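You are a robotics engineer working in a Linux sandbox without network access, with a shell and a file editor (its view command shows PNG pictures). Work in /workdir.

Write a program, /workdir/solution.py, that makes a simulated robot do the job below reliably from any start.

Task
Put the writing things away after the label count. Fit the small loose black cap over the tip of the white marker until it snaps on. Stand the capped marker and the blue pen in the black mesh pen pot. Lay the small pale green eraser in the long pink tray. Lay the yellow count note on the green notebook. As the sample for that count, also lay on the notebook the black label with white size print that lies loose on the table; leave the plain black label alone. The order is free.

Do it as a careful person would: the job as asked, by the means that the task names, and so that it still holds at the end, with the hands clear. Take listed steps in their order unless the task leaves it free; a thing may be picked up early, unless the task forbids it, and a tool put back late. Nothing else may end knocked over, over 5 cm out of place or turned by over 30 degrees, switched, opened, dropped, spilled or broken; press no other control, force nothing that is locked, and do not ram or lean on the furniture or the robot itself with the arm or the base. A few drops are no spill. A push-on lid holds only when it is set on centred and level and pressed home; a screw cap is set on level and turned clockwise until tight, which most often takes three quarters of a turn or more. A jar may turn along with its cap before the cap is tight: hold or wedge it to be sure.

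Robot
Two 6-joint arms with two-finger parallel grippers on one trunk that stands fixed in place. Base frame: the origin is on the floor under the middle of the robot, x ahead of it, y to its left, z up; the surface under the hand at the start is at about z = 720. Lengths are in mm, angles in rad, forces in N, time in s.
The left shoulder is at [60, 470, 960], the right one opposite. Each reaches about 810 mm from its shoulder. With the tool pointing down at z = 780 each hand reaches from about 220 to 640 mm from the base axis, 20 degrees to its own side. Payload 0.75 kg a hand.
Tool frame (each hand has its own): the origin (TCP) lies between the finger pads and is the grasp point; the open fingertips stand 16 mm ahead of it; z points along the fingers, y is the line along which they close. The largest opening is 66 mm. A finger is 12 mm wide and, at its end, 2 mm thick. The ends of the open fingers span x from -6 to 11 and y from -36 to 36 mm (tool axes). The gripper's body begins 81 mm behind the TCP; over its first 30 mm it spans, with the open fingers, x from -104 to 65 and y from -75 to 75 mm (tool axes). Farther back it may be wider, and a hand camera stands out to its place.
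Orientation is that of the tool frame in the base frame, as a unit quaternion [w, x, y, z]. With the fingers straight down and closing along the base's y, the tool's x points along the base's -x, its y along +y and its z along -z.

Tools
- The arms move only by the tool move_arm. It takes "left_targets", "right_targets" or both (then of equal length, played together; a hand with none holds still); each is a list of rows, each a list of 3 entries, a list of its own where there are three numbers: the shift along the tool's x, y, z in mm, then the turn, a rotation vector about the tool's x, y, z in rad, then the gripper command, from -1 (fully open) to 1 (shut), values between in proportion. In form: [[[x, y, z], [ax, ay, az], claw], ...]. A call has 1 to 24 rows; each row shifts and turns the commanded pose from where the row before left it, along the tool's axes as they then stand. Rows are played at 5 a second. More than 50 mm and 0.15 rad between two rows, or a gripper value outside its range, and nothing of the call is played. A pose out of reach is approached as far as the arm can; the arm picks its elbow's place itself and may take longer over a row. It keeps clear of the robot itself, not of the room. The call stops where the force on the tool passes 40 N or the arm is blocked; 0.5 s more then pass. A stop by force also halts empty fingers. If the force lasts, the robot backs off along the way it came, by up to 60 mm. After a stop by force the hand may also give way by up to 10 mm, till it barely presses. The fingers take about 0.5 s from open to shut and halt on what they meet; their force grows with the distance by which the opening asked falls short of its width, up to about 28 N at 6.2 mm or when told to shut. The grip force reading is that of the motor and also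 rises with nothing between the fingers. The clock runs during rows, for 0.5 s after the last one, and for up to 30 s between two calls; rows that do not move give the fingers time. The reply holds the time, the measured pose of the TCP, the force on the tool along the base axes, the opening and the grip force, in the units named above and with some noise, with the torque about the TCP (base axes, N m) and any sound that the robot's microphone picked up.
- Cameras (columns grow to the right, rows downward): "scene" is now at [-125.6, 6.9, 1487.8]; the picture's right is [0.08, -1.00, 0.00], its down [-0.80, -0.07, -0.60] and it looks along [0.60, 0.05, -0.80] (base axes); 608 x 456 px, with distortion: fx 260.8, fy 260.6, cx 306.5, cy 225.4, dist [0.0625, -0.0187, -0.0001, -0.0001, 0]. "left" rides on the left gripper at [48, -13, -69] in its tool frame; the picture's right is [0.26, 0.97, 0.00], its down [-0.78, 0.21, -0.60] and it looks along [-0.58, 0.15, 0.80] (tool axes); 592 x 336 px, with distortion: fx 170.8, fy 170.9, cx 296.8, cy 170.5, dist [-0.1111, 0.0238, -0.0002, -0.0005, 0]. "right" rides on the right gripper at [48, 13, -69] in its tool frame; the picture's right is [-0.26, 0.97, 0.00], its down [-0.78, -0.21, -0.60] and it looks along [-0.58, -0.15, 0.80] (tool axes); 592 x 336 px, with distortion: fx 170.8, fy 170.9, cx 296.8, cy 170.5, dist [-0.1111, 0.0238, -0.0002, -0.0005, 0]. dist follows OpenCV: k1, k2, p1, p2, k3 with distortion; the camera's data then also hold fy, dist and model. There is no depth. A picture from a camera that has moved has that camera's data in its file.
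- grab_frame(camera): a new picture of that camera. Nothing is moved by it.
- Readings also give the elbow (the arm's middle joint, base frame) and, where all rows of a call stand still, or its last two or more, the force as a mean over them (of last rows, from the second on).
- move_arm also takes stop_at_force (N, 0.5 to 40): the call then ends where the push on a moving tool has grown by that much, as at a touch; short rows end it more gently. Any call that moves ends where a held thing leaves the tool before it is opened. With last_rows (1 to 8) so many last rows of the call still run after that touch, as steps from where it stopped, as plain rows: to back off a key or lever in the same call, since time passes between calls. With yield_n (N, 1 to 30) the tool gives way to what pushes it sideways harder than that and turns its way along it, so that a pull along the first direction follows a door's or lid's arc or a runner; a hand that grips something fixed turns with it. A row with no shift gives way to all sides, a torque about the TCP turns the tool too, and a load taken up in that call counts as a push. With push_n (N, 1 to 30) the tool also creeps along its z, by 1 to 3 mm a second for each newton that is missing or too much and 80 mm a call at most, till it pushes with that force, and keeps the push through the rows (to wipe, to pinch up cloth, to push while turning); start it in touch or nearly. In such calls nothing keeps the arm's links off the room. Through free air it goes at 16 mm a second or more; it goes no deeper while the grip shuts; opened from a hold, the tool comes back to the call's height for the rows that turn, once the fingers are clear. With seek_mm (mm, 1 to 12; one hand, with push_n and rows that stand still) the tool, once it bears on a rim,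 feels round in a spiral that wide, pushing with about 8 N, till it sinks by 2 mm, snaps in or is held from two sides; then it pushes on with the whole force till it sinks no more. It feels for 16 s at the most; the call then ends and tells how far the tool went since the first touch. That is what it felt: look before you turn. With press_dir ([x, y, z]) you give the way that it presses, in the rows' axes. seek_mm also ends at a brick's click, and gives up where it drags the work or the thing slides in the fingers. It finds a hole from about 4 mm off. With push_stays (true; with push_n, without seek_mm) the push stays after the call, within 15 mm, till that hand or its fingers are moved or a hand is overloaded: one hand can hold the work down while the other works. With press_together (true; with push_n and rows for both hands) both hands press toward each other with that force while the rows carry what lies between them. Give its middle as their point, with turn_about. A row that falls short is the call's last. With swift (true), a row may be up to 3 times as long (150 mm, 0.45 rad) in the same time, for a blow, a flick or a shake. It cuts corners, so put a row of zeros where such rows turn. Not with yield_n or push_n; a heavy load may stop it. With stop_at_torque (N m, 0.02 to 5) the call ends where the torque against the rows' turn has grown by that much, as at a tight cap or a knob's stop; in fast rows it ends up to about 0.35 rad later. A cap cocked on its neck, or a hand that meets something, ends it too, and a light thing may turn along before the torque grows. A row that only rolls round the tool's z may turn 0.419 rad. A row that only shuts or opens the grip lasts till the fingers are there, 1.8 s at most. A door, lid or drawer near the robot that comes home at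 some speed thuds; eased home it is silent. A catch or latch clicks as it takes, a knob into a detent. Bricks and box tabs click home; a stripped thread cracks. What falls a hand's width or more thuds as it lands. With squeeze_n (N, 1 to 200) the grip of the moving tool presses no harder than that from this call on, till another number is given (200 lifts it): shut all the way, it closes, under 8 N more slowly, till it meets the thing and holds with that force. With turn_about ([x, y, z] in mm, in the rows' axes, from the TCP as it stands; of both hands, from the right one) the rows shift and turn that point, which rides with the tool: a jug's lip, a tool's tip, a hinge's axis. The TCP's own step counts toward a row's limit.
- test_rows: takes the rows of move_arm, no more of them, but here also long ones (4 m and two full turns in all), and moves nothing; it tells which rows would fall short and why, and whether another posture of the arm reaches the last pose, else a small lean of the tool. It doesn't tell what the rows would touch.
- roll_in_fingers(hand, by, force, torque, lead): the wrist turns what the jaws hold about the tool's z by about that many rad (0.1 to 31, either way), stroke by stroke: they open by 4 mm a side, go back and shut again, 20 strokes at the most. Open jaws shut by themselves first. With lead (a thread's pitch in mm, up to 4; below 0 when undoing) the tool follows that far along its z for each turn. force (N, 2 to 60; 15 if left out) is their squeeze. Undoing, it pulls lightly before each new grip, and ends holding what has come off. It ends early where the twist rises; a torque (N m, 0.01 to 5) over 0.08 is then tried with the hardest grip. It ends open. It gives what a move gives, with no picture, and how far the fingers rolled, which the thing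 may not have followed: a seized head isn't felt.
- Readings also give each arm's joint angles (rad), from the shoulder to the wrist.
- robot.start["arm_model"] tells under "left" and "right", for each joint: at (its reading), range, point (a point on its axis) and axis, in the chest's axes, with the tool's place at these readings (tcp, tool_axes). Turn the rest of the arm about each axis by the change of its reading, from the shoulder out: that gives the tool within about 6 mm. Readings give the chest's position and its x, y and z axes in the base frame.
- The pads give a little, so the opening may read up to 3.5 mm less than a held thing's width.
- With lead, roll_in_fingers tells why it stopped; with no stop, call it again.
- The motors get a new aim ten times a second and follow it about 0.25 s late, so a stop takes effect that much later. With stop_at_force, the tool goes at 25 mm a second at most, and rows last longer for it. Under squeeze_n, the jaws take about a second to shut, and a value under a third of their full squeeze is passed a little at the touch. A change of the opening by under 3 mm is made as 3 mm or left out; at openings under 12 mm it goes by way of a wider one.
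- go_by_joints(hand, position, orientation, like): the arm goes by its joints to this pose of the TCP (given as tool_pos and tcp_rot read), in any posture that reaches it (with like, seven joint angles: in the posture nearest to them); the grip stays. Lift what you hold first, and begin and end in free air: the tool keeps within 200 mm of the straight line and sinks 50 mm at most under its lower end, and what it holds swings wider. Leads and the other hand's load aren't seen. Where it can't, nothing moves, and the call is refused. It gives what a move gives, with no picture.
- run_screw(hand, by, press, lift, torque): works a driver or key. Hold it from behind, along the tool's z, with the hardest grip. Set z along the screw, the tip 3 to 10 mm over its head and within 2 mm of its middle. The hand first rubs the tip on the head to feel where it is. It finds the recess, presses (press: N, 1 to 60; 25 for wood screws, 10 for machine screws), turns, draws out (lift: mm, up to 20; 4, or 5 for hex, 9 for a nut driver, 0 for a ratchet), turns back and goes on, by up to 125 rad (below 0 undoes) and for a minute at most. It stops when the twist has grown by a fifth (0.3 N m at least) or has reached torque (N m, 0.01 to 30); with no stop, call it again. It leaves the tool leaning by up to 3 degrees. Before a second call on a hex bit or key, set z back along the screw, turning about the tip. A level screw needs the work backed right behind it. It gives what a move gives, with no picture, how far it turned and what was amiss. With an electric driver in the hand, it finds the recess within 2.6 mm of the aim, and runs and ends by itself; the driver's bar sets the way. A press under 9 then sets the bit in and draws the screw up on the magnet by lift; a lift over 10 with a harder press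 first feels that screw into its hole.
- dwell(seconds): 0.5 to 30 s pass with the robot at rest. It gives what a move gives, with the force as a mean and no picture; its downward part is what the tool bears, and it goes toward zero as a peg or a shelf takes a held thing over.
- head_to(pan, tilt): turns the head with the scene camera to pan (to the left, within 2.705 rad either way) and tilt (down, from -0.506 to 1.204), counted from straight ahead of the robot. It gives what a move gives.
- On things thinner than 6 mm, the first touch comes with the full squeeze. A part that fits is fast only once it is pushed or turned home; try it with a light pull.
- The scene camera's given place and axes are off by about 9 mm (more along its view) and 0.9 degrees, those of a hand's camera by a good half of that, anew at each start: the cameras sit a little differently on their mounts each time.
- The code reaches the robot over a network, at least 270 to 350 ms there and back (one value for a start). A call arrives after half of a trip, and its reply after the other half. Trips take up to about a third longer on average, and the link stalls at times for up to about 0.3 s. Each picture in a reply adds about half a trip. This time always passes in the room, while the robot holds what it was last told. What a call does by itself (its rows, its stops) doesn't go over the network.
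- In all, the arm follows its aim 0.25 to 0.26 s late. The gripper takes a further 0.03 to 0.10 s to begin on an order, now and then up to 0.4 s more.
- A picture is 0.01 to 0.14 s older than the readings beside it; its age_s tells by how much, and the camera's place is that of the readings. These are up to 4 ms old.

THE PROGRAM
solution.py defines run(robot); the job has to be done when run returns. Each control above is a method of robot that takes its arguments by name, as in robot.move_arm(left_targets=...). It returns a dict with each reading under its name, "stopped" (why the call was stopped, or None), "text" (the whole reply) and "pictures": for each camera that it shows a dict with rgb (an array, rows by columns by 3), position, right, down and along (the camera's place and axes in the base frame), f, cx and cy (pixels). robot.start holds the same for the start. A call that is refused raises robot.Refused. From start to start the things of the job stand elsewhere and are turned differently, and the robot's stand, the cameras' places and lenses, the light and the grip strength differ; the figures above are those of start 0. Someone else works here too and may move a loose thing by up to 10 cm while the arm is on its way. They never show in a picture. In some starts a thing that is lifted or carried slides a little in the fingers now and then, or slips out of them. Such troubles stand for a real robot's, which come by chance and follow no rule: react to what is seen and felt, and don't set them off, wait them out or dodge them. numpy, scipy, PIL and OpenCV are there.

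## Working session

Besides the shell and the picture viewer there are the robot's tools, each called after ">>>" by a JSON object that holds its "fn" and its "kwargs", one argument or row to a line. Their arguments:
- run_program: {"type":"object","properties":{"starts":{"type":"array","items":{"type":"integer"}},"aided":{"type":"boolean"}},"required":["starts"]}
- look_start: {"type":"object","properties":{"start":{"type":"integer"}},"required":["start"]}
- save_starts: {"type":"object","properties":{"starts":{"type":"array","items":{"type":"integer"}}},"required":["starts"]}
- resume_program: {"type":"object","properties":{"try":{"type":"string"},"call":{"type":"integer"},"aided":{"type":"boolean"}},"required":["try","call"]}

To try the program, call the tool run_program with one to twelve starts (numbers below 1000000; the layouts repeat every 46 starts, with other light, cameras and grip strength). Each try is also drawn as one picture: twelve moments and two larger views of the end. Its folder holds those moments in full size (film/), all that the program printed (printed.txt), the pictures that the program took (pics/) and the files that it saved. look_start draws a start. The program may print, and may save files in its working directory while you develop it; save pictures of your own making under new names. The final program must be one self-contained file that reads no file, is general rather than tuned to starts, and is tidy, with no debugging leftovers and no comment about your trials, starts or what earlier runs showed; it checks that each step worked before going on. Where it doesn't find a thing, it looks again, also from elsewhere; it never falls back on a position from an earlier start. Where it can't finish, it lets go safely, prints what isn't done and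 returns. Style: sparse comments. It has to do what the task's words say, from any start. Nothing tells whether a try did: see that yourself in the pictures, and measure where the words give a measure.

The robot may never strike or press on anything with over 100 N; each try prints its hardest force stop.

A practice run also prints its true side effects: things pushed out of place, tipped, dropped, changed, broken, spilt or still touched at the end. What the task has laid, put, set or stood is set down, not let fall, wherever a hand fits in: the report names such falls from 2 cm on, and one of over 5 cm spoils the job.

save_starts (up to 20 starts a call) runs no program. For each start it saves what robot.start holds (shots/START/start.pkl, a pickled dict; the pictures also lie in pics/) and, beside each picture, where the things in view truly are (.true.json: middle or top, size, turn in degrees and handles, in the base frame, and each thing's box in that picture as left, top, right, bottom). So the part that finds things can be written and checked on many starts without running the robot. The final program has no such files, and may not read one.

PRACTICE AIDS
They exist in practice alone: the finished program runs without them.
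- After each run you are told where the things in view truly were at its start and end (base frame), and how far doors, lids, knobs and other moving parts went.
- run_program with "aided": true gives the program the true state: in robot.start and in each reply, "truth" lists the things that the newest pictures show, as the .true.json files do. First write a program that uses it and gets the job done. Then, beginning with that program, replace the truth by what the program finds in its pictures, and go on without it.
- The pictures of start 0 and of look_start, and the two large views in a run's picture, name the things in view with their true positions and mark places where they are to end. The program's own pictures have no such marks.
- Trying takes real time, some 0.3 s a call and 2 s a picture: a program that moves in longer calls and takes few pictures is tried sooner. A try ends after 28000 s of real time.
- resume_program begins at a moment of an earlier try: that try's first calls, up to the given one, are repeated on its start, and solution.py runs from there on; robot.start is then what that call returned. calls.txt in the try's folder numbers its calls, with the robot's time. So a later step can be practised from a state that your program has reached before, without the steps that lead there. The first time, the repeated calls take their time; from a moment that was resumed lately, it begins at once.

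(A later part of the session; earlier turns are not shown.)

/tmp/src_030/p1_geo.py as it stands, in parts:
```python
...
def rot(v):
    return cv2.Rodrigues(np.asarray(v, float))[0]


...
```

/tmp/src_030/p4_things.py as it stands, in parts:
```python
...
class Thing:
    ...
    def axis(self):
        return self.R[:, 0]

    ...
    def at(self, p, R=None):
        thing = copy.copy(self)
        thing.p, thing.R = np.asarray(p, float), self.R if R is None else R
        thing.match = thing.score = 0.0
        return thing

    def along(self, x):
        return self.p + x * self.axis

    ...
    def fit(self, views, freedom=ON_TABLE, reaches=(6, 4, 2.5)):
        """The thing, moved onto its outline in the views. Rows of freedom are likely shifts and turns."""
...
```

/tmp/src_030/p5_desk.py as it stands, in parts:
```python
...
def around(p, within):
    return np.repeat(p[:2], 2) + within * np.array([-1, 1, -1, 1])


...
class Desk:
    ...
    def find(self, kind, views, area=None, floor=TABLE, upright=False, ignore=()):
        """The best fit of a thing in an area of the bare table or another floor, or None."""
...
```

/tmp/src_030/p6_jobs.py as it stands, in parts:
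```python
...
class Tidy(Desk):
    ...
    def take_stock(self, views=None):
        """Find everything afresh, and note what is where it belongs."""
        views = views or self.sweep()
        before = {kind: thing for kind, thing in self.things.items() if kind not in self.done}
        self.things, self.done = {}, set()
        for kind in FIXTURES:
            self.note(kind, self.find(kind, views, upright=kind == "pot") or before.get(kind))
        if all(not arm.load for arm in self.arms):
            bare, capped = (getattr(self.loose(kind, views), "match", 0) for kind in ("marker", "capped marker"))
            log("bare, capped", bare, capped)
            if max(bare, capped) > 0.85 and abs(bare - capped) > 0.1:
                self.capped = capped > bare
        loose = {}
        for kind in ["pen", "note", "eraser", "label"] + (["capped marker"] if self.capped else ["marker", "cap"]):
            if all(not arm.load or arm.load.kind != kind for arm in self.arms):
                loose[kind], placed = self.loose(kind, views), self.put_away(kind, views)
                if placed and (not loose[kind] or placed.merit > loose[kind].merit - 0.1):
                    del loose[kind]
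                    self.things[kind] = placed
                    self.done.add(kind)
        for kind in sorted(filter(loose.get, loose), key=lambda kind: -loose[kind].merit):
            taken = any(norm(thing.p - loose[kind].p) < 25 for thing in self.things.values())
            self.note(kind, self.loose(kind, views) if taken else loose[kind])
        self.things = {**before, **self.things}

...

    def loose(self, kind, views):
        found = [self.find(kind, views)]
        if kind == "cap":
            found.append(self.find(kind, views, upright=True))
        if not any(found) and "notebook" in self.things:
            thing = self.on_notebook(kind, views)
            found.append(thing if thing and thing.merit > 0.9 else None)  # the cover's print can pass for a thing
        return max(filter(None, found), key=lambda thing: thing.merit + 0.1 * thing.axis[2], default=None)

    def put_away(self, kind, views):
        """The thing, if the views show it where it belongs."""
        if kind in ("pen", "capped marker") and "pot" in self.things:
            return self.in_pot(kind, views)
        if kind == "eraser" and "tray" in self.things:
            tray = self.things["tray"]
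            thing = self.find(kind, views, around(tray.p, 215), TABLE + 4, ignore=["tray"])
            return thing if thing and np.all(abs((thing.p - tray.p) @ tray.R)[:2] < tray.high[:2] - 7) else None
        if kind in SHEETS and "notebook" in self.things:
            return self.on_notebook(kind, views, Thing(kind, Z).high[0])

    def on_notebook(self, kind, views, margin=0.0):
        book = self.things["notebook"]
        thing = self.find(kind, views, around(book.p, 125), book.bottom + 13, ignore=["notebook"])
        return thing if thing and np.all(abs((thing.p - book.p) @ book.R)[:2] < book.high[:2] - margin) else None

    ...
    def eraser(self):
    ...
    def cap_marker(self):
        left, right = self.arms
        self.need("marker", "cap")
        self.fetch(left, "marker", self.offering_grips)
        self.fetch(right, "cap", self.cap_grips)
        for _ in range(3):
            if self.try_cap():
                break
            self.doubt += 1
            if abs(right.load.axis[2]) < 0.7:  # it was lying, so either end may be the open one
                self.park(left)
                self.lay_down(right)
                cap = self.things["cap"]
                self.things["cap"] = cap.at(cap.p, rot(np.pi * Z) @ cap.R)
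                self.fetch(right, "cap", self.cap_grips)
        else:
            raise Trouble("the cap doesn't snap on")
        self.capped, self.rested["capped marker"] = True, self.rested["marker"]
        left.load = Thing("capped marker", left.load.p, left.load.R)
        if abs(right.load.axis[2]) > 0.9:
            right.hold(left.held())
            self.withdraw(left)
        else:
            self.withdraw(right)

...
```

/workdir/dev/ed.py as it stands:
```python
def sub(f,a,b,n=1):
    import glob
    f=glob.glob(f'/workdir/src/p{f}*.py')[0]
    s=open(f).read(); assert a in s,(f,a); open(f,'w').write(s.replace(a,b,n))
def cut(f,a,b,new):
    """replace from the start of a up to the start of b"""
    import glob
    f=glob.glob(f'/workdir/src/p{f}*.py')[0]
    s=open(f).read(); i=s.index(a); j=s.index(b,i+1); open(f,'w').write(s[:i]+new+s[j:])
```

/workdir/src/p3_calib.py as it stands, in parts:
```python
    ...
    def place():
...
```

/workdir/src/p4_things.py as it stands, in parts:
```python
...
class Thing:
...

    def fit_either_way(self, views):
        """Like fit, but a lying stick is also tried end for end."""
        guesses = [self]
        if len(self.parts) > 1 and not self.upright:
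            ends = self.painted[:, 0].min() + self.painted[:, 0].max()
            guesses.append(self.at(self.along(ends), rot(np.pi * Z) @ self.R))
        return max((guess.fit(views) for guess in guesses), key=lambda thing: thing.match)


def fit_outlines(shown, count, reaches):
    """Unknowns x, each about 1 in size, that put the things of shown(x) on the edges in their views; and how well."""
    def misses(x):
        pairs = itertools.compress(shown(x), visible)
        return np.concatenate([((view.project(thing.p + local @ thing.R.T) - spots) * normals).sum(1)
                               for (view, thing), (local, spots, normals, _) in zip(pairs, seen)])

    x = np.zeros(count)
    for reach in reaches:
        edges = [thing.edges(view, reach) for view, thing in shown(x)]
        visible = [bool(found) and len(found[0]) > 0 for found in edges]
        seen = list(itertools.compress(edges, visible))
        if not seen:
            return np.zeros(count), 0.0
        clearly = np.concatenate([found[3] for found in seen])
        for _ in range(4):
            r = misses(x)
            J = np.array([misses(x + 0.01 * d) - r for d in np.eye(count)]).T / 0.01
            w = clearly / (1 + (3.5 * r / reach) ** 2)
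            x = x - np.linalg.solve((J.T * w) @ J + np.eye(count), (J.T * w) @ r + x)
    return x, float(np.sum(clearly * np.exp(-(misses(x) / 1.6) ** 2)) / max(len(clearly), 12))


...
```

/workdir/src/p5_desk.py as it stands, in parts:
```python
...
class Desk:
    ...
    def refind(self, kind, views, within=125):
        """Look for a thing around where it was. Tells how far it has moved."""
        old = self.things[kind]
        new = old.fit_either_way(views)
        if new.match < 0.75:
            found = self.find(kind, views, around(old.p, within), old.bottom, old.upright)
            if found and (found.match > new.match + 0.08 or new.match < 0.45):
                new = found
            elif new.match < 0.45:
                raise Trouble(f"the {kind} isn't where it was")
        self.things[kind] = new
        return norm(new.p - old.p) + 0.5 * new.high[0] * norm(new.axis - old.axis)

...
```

View /workdir/dev/v/a.png

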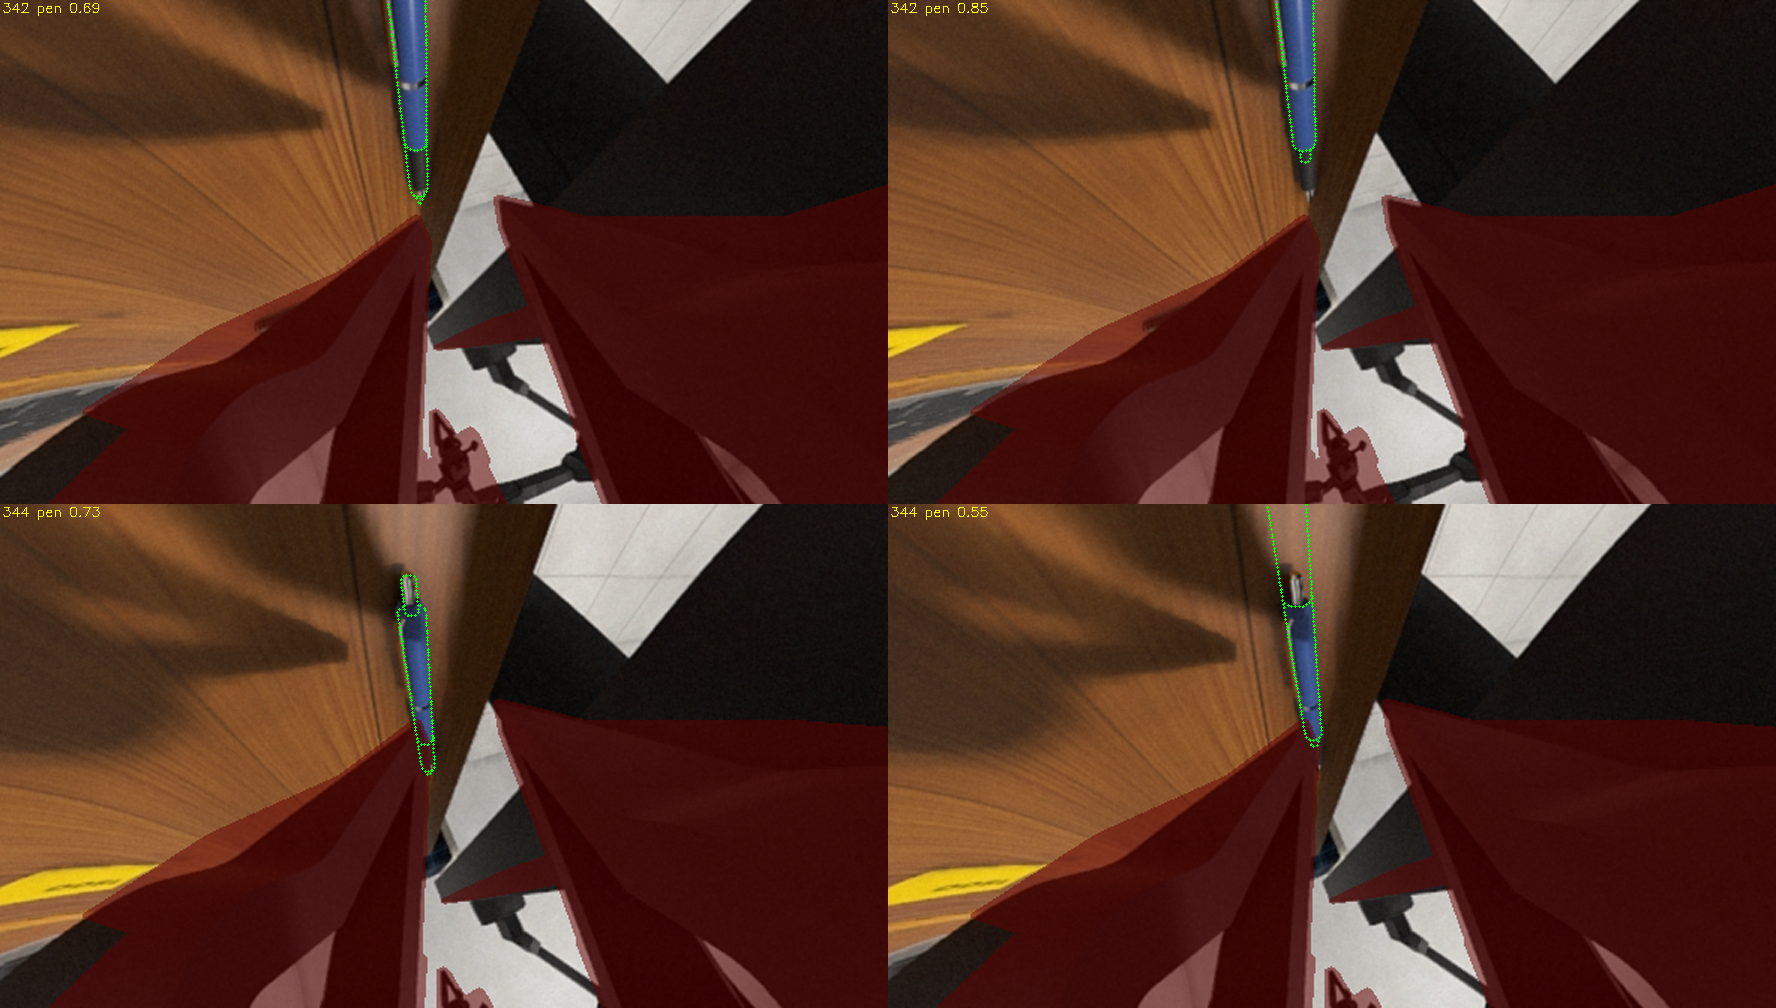

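```bash
cd /workdir; for s in 46 66; do grep -B7 -A3 "STOP" runs/030_start$s/dbg.txt | cut -c1-190; done; grep -c STOP runs/030_*/dbg.txt; grep -h "heard" runs/030_*/dbg.txt | cut -d' ' -f2- | sed 's/^ *//' | sort | uniq -c
```

```text
[187|469] set right p [296.2 -29.6 776.2] lean 10 w 23.4 g 0.0 F [ 8.1 15.3 -8.4]
[187|469] pick left marker
[192|0]  refind 0.54 marker [298.7 -27.3 726.7] yaw -0 up 0 m 0.94 true [296.0, -27.0, 727.0]
[200|497]  lowered left p [317.5 -27.9 723.4] lean 0 w 29.6 g 0.1 F [-1.2  1.   3. ] miss [ 0.4 -0.6  0.9]
[203|502]  holding left True 12.1
[203|502] picked left p [316.4 -25.5 751. ] lean 0 w 12.1 g 20.5 F [ 12.1 -23.9  -8.4]
[203|502] pick right cap
[204|505]  STOP left stopped in row 5 (left hand): the held thing left the tool; the commanded pose is now the measured one
[204|505]  !! pick Trouble the left arm stopped: stopped in row 5 (left hand): the held thing left the tool; the commanded pose is now the measured one
[204|505] recover
[205|506]  holding left False 0.0
--
[456|0]  refind 1.29 note [504.4 -36.5 720.3] yaw 13 up 0 m 0.97 true [503.0, -36.0, 721.0]
[464|1097]  lowered right p [503.  -32.9 723.3] lean 30 w 17.9 g 0.1 F [-15.3 -11.4   7.1] miss [-2.3  0.7 -1.7]
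[471|0]  refind 3.39 note [438.5  60.3 720.3] yaw 13 up 0 m 0.98 true [437.0, 61.0, 721.0]
[471|0] pick left note
[476|0]  refind 1.0 note [438.6  61.1 720.3] yaw 14 up 0 m 0.94 true [437.0, 61.0, 721.0]
[484|1137]  lowered left p [439.4  60.7 720.9] lean 0 w 52.3 g 0.0 F [-1.3  0.6  4.4] miss [ 0.8 -0.4 -1.1]
[485|1139]  roll -0.17 [ 0.6 -0.2 -2.5]
[487|1144]  STOP left stopped in row 3 (left hand): the held thing left the tool; the commanded pose is now the measured one
[491|0]  share 0.99977326
[491|0] picked left p [439.9  57.6 772.3] lean 1 w 36.7 g 0.1 F [ 18.9 -20.7  -6.9]
[491|0] set_down left note
[165|402] job capped marker
[165|402] pick left marker
[168|0]  refind 0.78 marker [415.5 -50.5 726.7] yaw 0 up 0 m 0.91 true [414.0, -51.0, 727.0]
[175|435]  lowered left p [436.  -49.4 725.1] lean 21 w 29.6 g 0.0 F [-11.8  18.8   5.3] miss [-0.2  0.9  0.2]
[179|441]  holding left True 12.2
[179|441] picked left p [434.5 -46.6 748.2] lean 21 w 12.2 g 26.3 F [  5.9 -11.6  -8. ]
[179|441] pick right cap
[180|444]  STOP left stopped in row 8 (left hand): the held thing left the tool; the commanded pose is now the measured one
[180|444]  !! pick Trouble the left arm stopped: stopped in row 8 (left hand): the held thing left the tool; the commanded pose is now the measured one
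[180|444] recover
[181|446]  holding left False 0.0
--
[434|0]  refind 0.96 note [449.6 -36.5 720.3] yaw 21 up 0 m 0.86 true [448.0, -37.0, 721.0]
[439|1136]  lowered right p [449.3 -35.6 725.6] lean 9 w 17.4 g 0.1 F [-11.3 -10.    5.2] miss [ 0.1 -0.2  2.2]
[445|0]  refind 3.04 note [391.1  26.9 720.3] yaw 20 up 0 m 0.89 true [390.0, 27.0, 721.0]
[445|0] pick left note
[450|0]  refind 1.49 note [389.8  27.6 720.3] yaw 20 up 0 m 0.90 true [390.0, 27.0, 721.0]
[455|1169]  lowered left p [390.7  27.2 722.3] lean 0 w 52.2 g 0.1 F [ 5.4 -7.1  1.1] miss [ 1.  -0.4  0.3]
[458|1174]  roll 0.13 [ 0.4 -1.1 -2.5]
[460|1177]  STOP left stopped in row 3 (left hand): the held thing left the tool; the commanded pose is now the measured one
[463|0]  share 0.99966687
[463|0] picked left p [390.1  26.  770.1] lean 0 w 37.4 g 0.0 F [-2.8  4.4 -8. ]
[463|0] set_down left note
runs/030_start46/dbg.txt:2
runs/030_start48/dbg.txt:0
runs/030_start55/dbg.txt:2
runs/030_start66/dbg.txt:2
runs/030_start70/dbg.txt:1
runs/030_start71/dbg.txt:1
runs/030_start73/dbg.txt:1
runs/030_start74/dbg.txt:0
runs/030_start76/dbg.txt:0
runs/030_start77/dbg.txt:2
```

```bash
cd /workdir; cat > /tmp/e6.py <<'E'
import sys; sys.path.insert(0,'/workdir/dev')
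from ed import *
cut(4,'    def fit_either_way(self, views):','def fit_outlines','''    def end_for_end(self):
        """The thing turned round, with its painted part in the same place."""
        return self.at(self.along(self.painted[:, 0].min() + self.painted[:, 0].max()), rot(np.pi * Z) @ self.R)

    def fit_either_way(self, views):
        """Like fit, but a lying stick is also tried end for end."""
        guesses = [self, self.end_for_end()] if len(self.parts) > 1 and not self.upright else [self]
        return max((guess.fit(views) for guess in guesses), key=lambda thing: thing.match)


''')
sub(5,'''        new = old.fit_either_way(views)
        if new.match < 0.75:
            found = self.find(kind, views, around(old.p, within), old.bottom, old.upright)
''','''        new = old.fit(views)
        if new.match < 0.75:
            found = self.find(kind, views, around(old.p, within), old.bottom, old.upright)
            if found and found.axis @ old.axis < 0:  # a close view of a part can't tell the ends apart
                found = found.end_for_end().fit(views)
''')
sub(6,'''                cap = self.things["cap"]
                self.things["cap"] = cap.at(cap.p, rot(np.pi * Z) @ cap.R)
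''','''                self.things["cap"] = self.things["cap"].end_for_end()
''')
sub(6,'''        before = {kind: thing for kind, thing in self.things.items() if kind not in self.done}
        self.things, self.done = {}, set()
''','''        before = {kind: thing for kind, thing in self.things.items() if kind not in self.done}
        self.things, self.done = {}, set()
''')
sub(6,'''                loose[kind], placed = self.loose(kind, views), self.put_away(kind, views)
''','''                placed = self.put_away(kind, views)
                loose[kind] = self.loose(kind, views) or (None if placed else self.strayed(kind, views))
''')
cut(6,'    def loose(self, kind, views):','    def put_away','''    def loose(self, kind, views):
        """The thing, if the views show it on the bare table."""
        found = [self.find(kind, views, upright=upright) for upright in (False, True)[:1 + (kind == "cap")]]
        return max(filter(None, found), key=lambda thing: thing.merit + 0.1 * thing.axis[2], default=None)

    def strayed(self, kind, views):
        """The thing, if it has come to lie on the notebook. The cover's print can pass for the eraser."""
        thing = "notebook" in self.things and kind != "eraser" and self.on_notebook(kind, views)
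        return thing if thing and thing.merit > 0.9 else None

''')
E
python3 /tmp/e6.py; sed -n 36,66p src/p6_jobs.py
```

```text
    # -------- taking stock

    def take_stock(self, views=None):
        """Find everything afresh, and note what is where it belongs."""
        views = views or self.sweep()
        before = {kind: thing for kind, thing in self.things.items() if kind not in self.done}
        self.things, self.done = {}, set()
        for kind in FIXTURES:
            self.note(kind, self.find(kind, views, upright=kind == "pot") or before.get(kind))
        if all(not arm.load for arm in self.arms):
            bare, capped = (getattr(self.loose(kind, views), "match", 0) for kind in ("marker", "capped marker"))
            log("bare, capped", bare, capped)
            if max(bare, capped) > 0.85 and abs(bare - capped) > 0.1:
                self.capped = capped > bare
        loose = {}
        for kind in ["pen", "note", "eraser", "label"] + (["capped marker"] if self.capped else ["marker", "cap"]):
            if all(not arm.load or arm.load.kind != kind for arm in self.arms):
                placed = self.put_away(kind, views)
                loose[kind] = self.loose(kind, views) or (None if placed else self.strayed(kind, views))
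                if placed and (not loose[kind] or placed.merit > loose[kind].merit - 0.1):
                    del loose[kind]
                    self.things[kind] = placed
                    self.done.add(kind)
        for kind in sorted(filter(loose.get, loose), key=lambda kind: -loose[kind].merit):
            taken = any(norm(thing.p - loose[kind].p) < 25 for thing in self.things.values())
            self.note(kind, self.loose(kind, views) if taken else loose[kind])
        self.things = {**before, **self.things}

    def note(self, kind, thing):
        if thing:
            self.things[kind] = thing
```

```bash
cd /workdir; wc -l src/*.py; cat dev/mk.py
```

```text
  196 src/p1_geo.py
  306 src/p2_arm.py
  164 src/p3_calib.py
  228 src/p4_things.py
  249 src/p5_desk.py
  828 src/p6_jobs.py
 1971 total
import sys,glob,pickle,base64,os
# mk.py [test file] [calibration runs...]
s=''.join(open(f).read() for f in sorted(glob.glob('/workdir/src/p*.py')))
if len(sys.argv)>1:
    s+=open('/workdir/dev/dbg.py').read()
    C=[]
    for r in sys.argv[2:]:
        C.append((pickle.load(open(f'/workdir/runs/{r}/log.pkl','rb'))['start']['left_tool_pos'],pickle.load(open(f'/workdir/dev/{r}.cal','rb'))))
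    s+=f"import base64\nCALS=pickle.loads(base64.b64decode({base64.b64encode(pickle.dumps(C))!r}))\n"
    s+=open(sys.argv[1]).read().replace('#TRACE',open('/workdir/dev/trace.py').read())
open('/workdir/solution.py','w').write(s.rstrip()+'\n')
```

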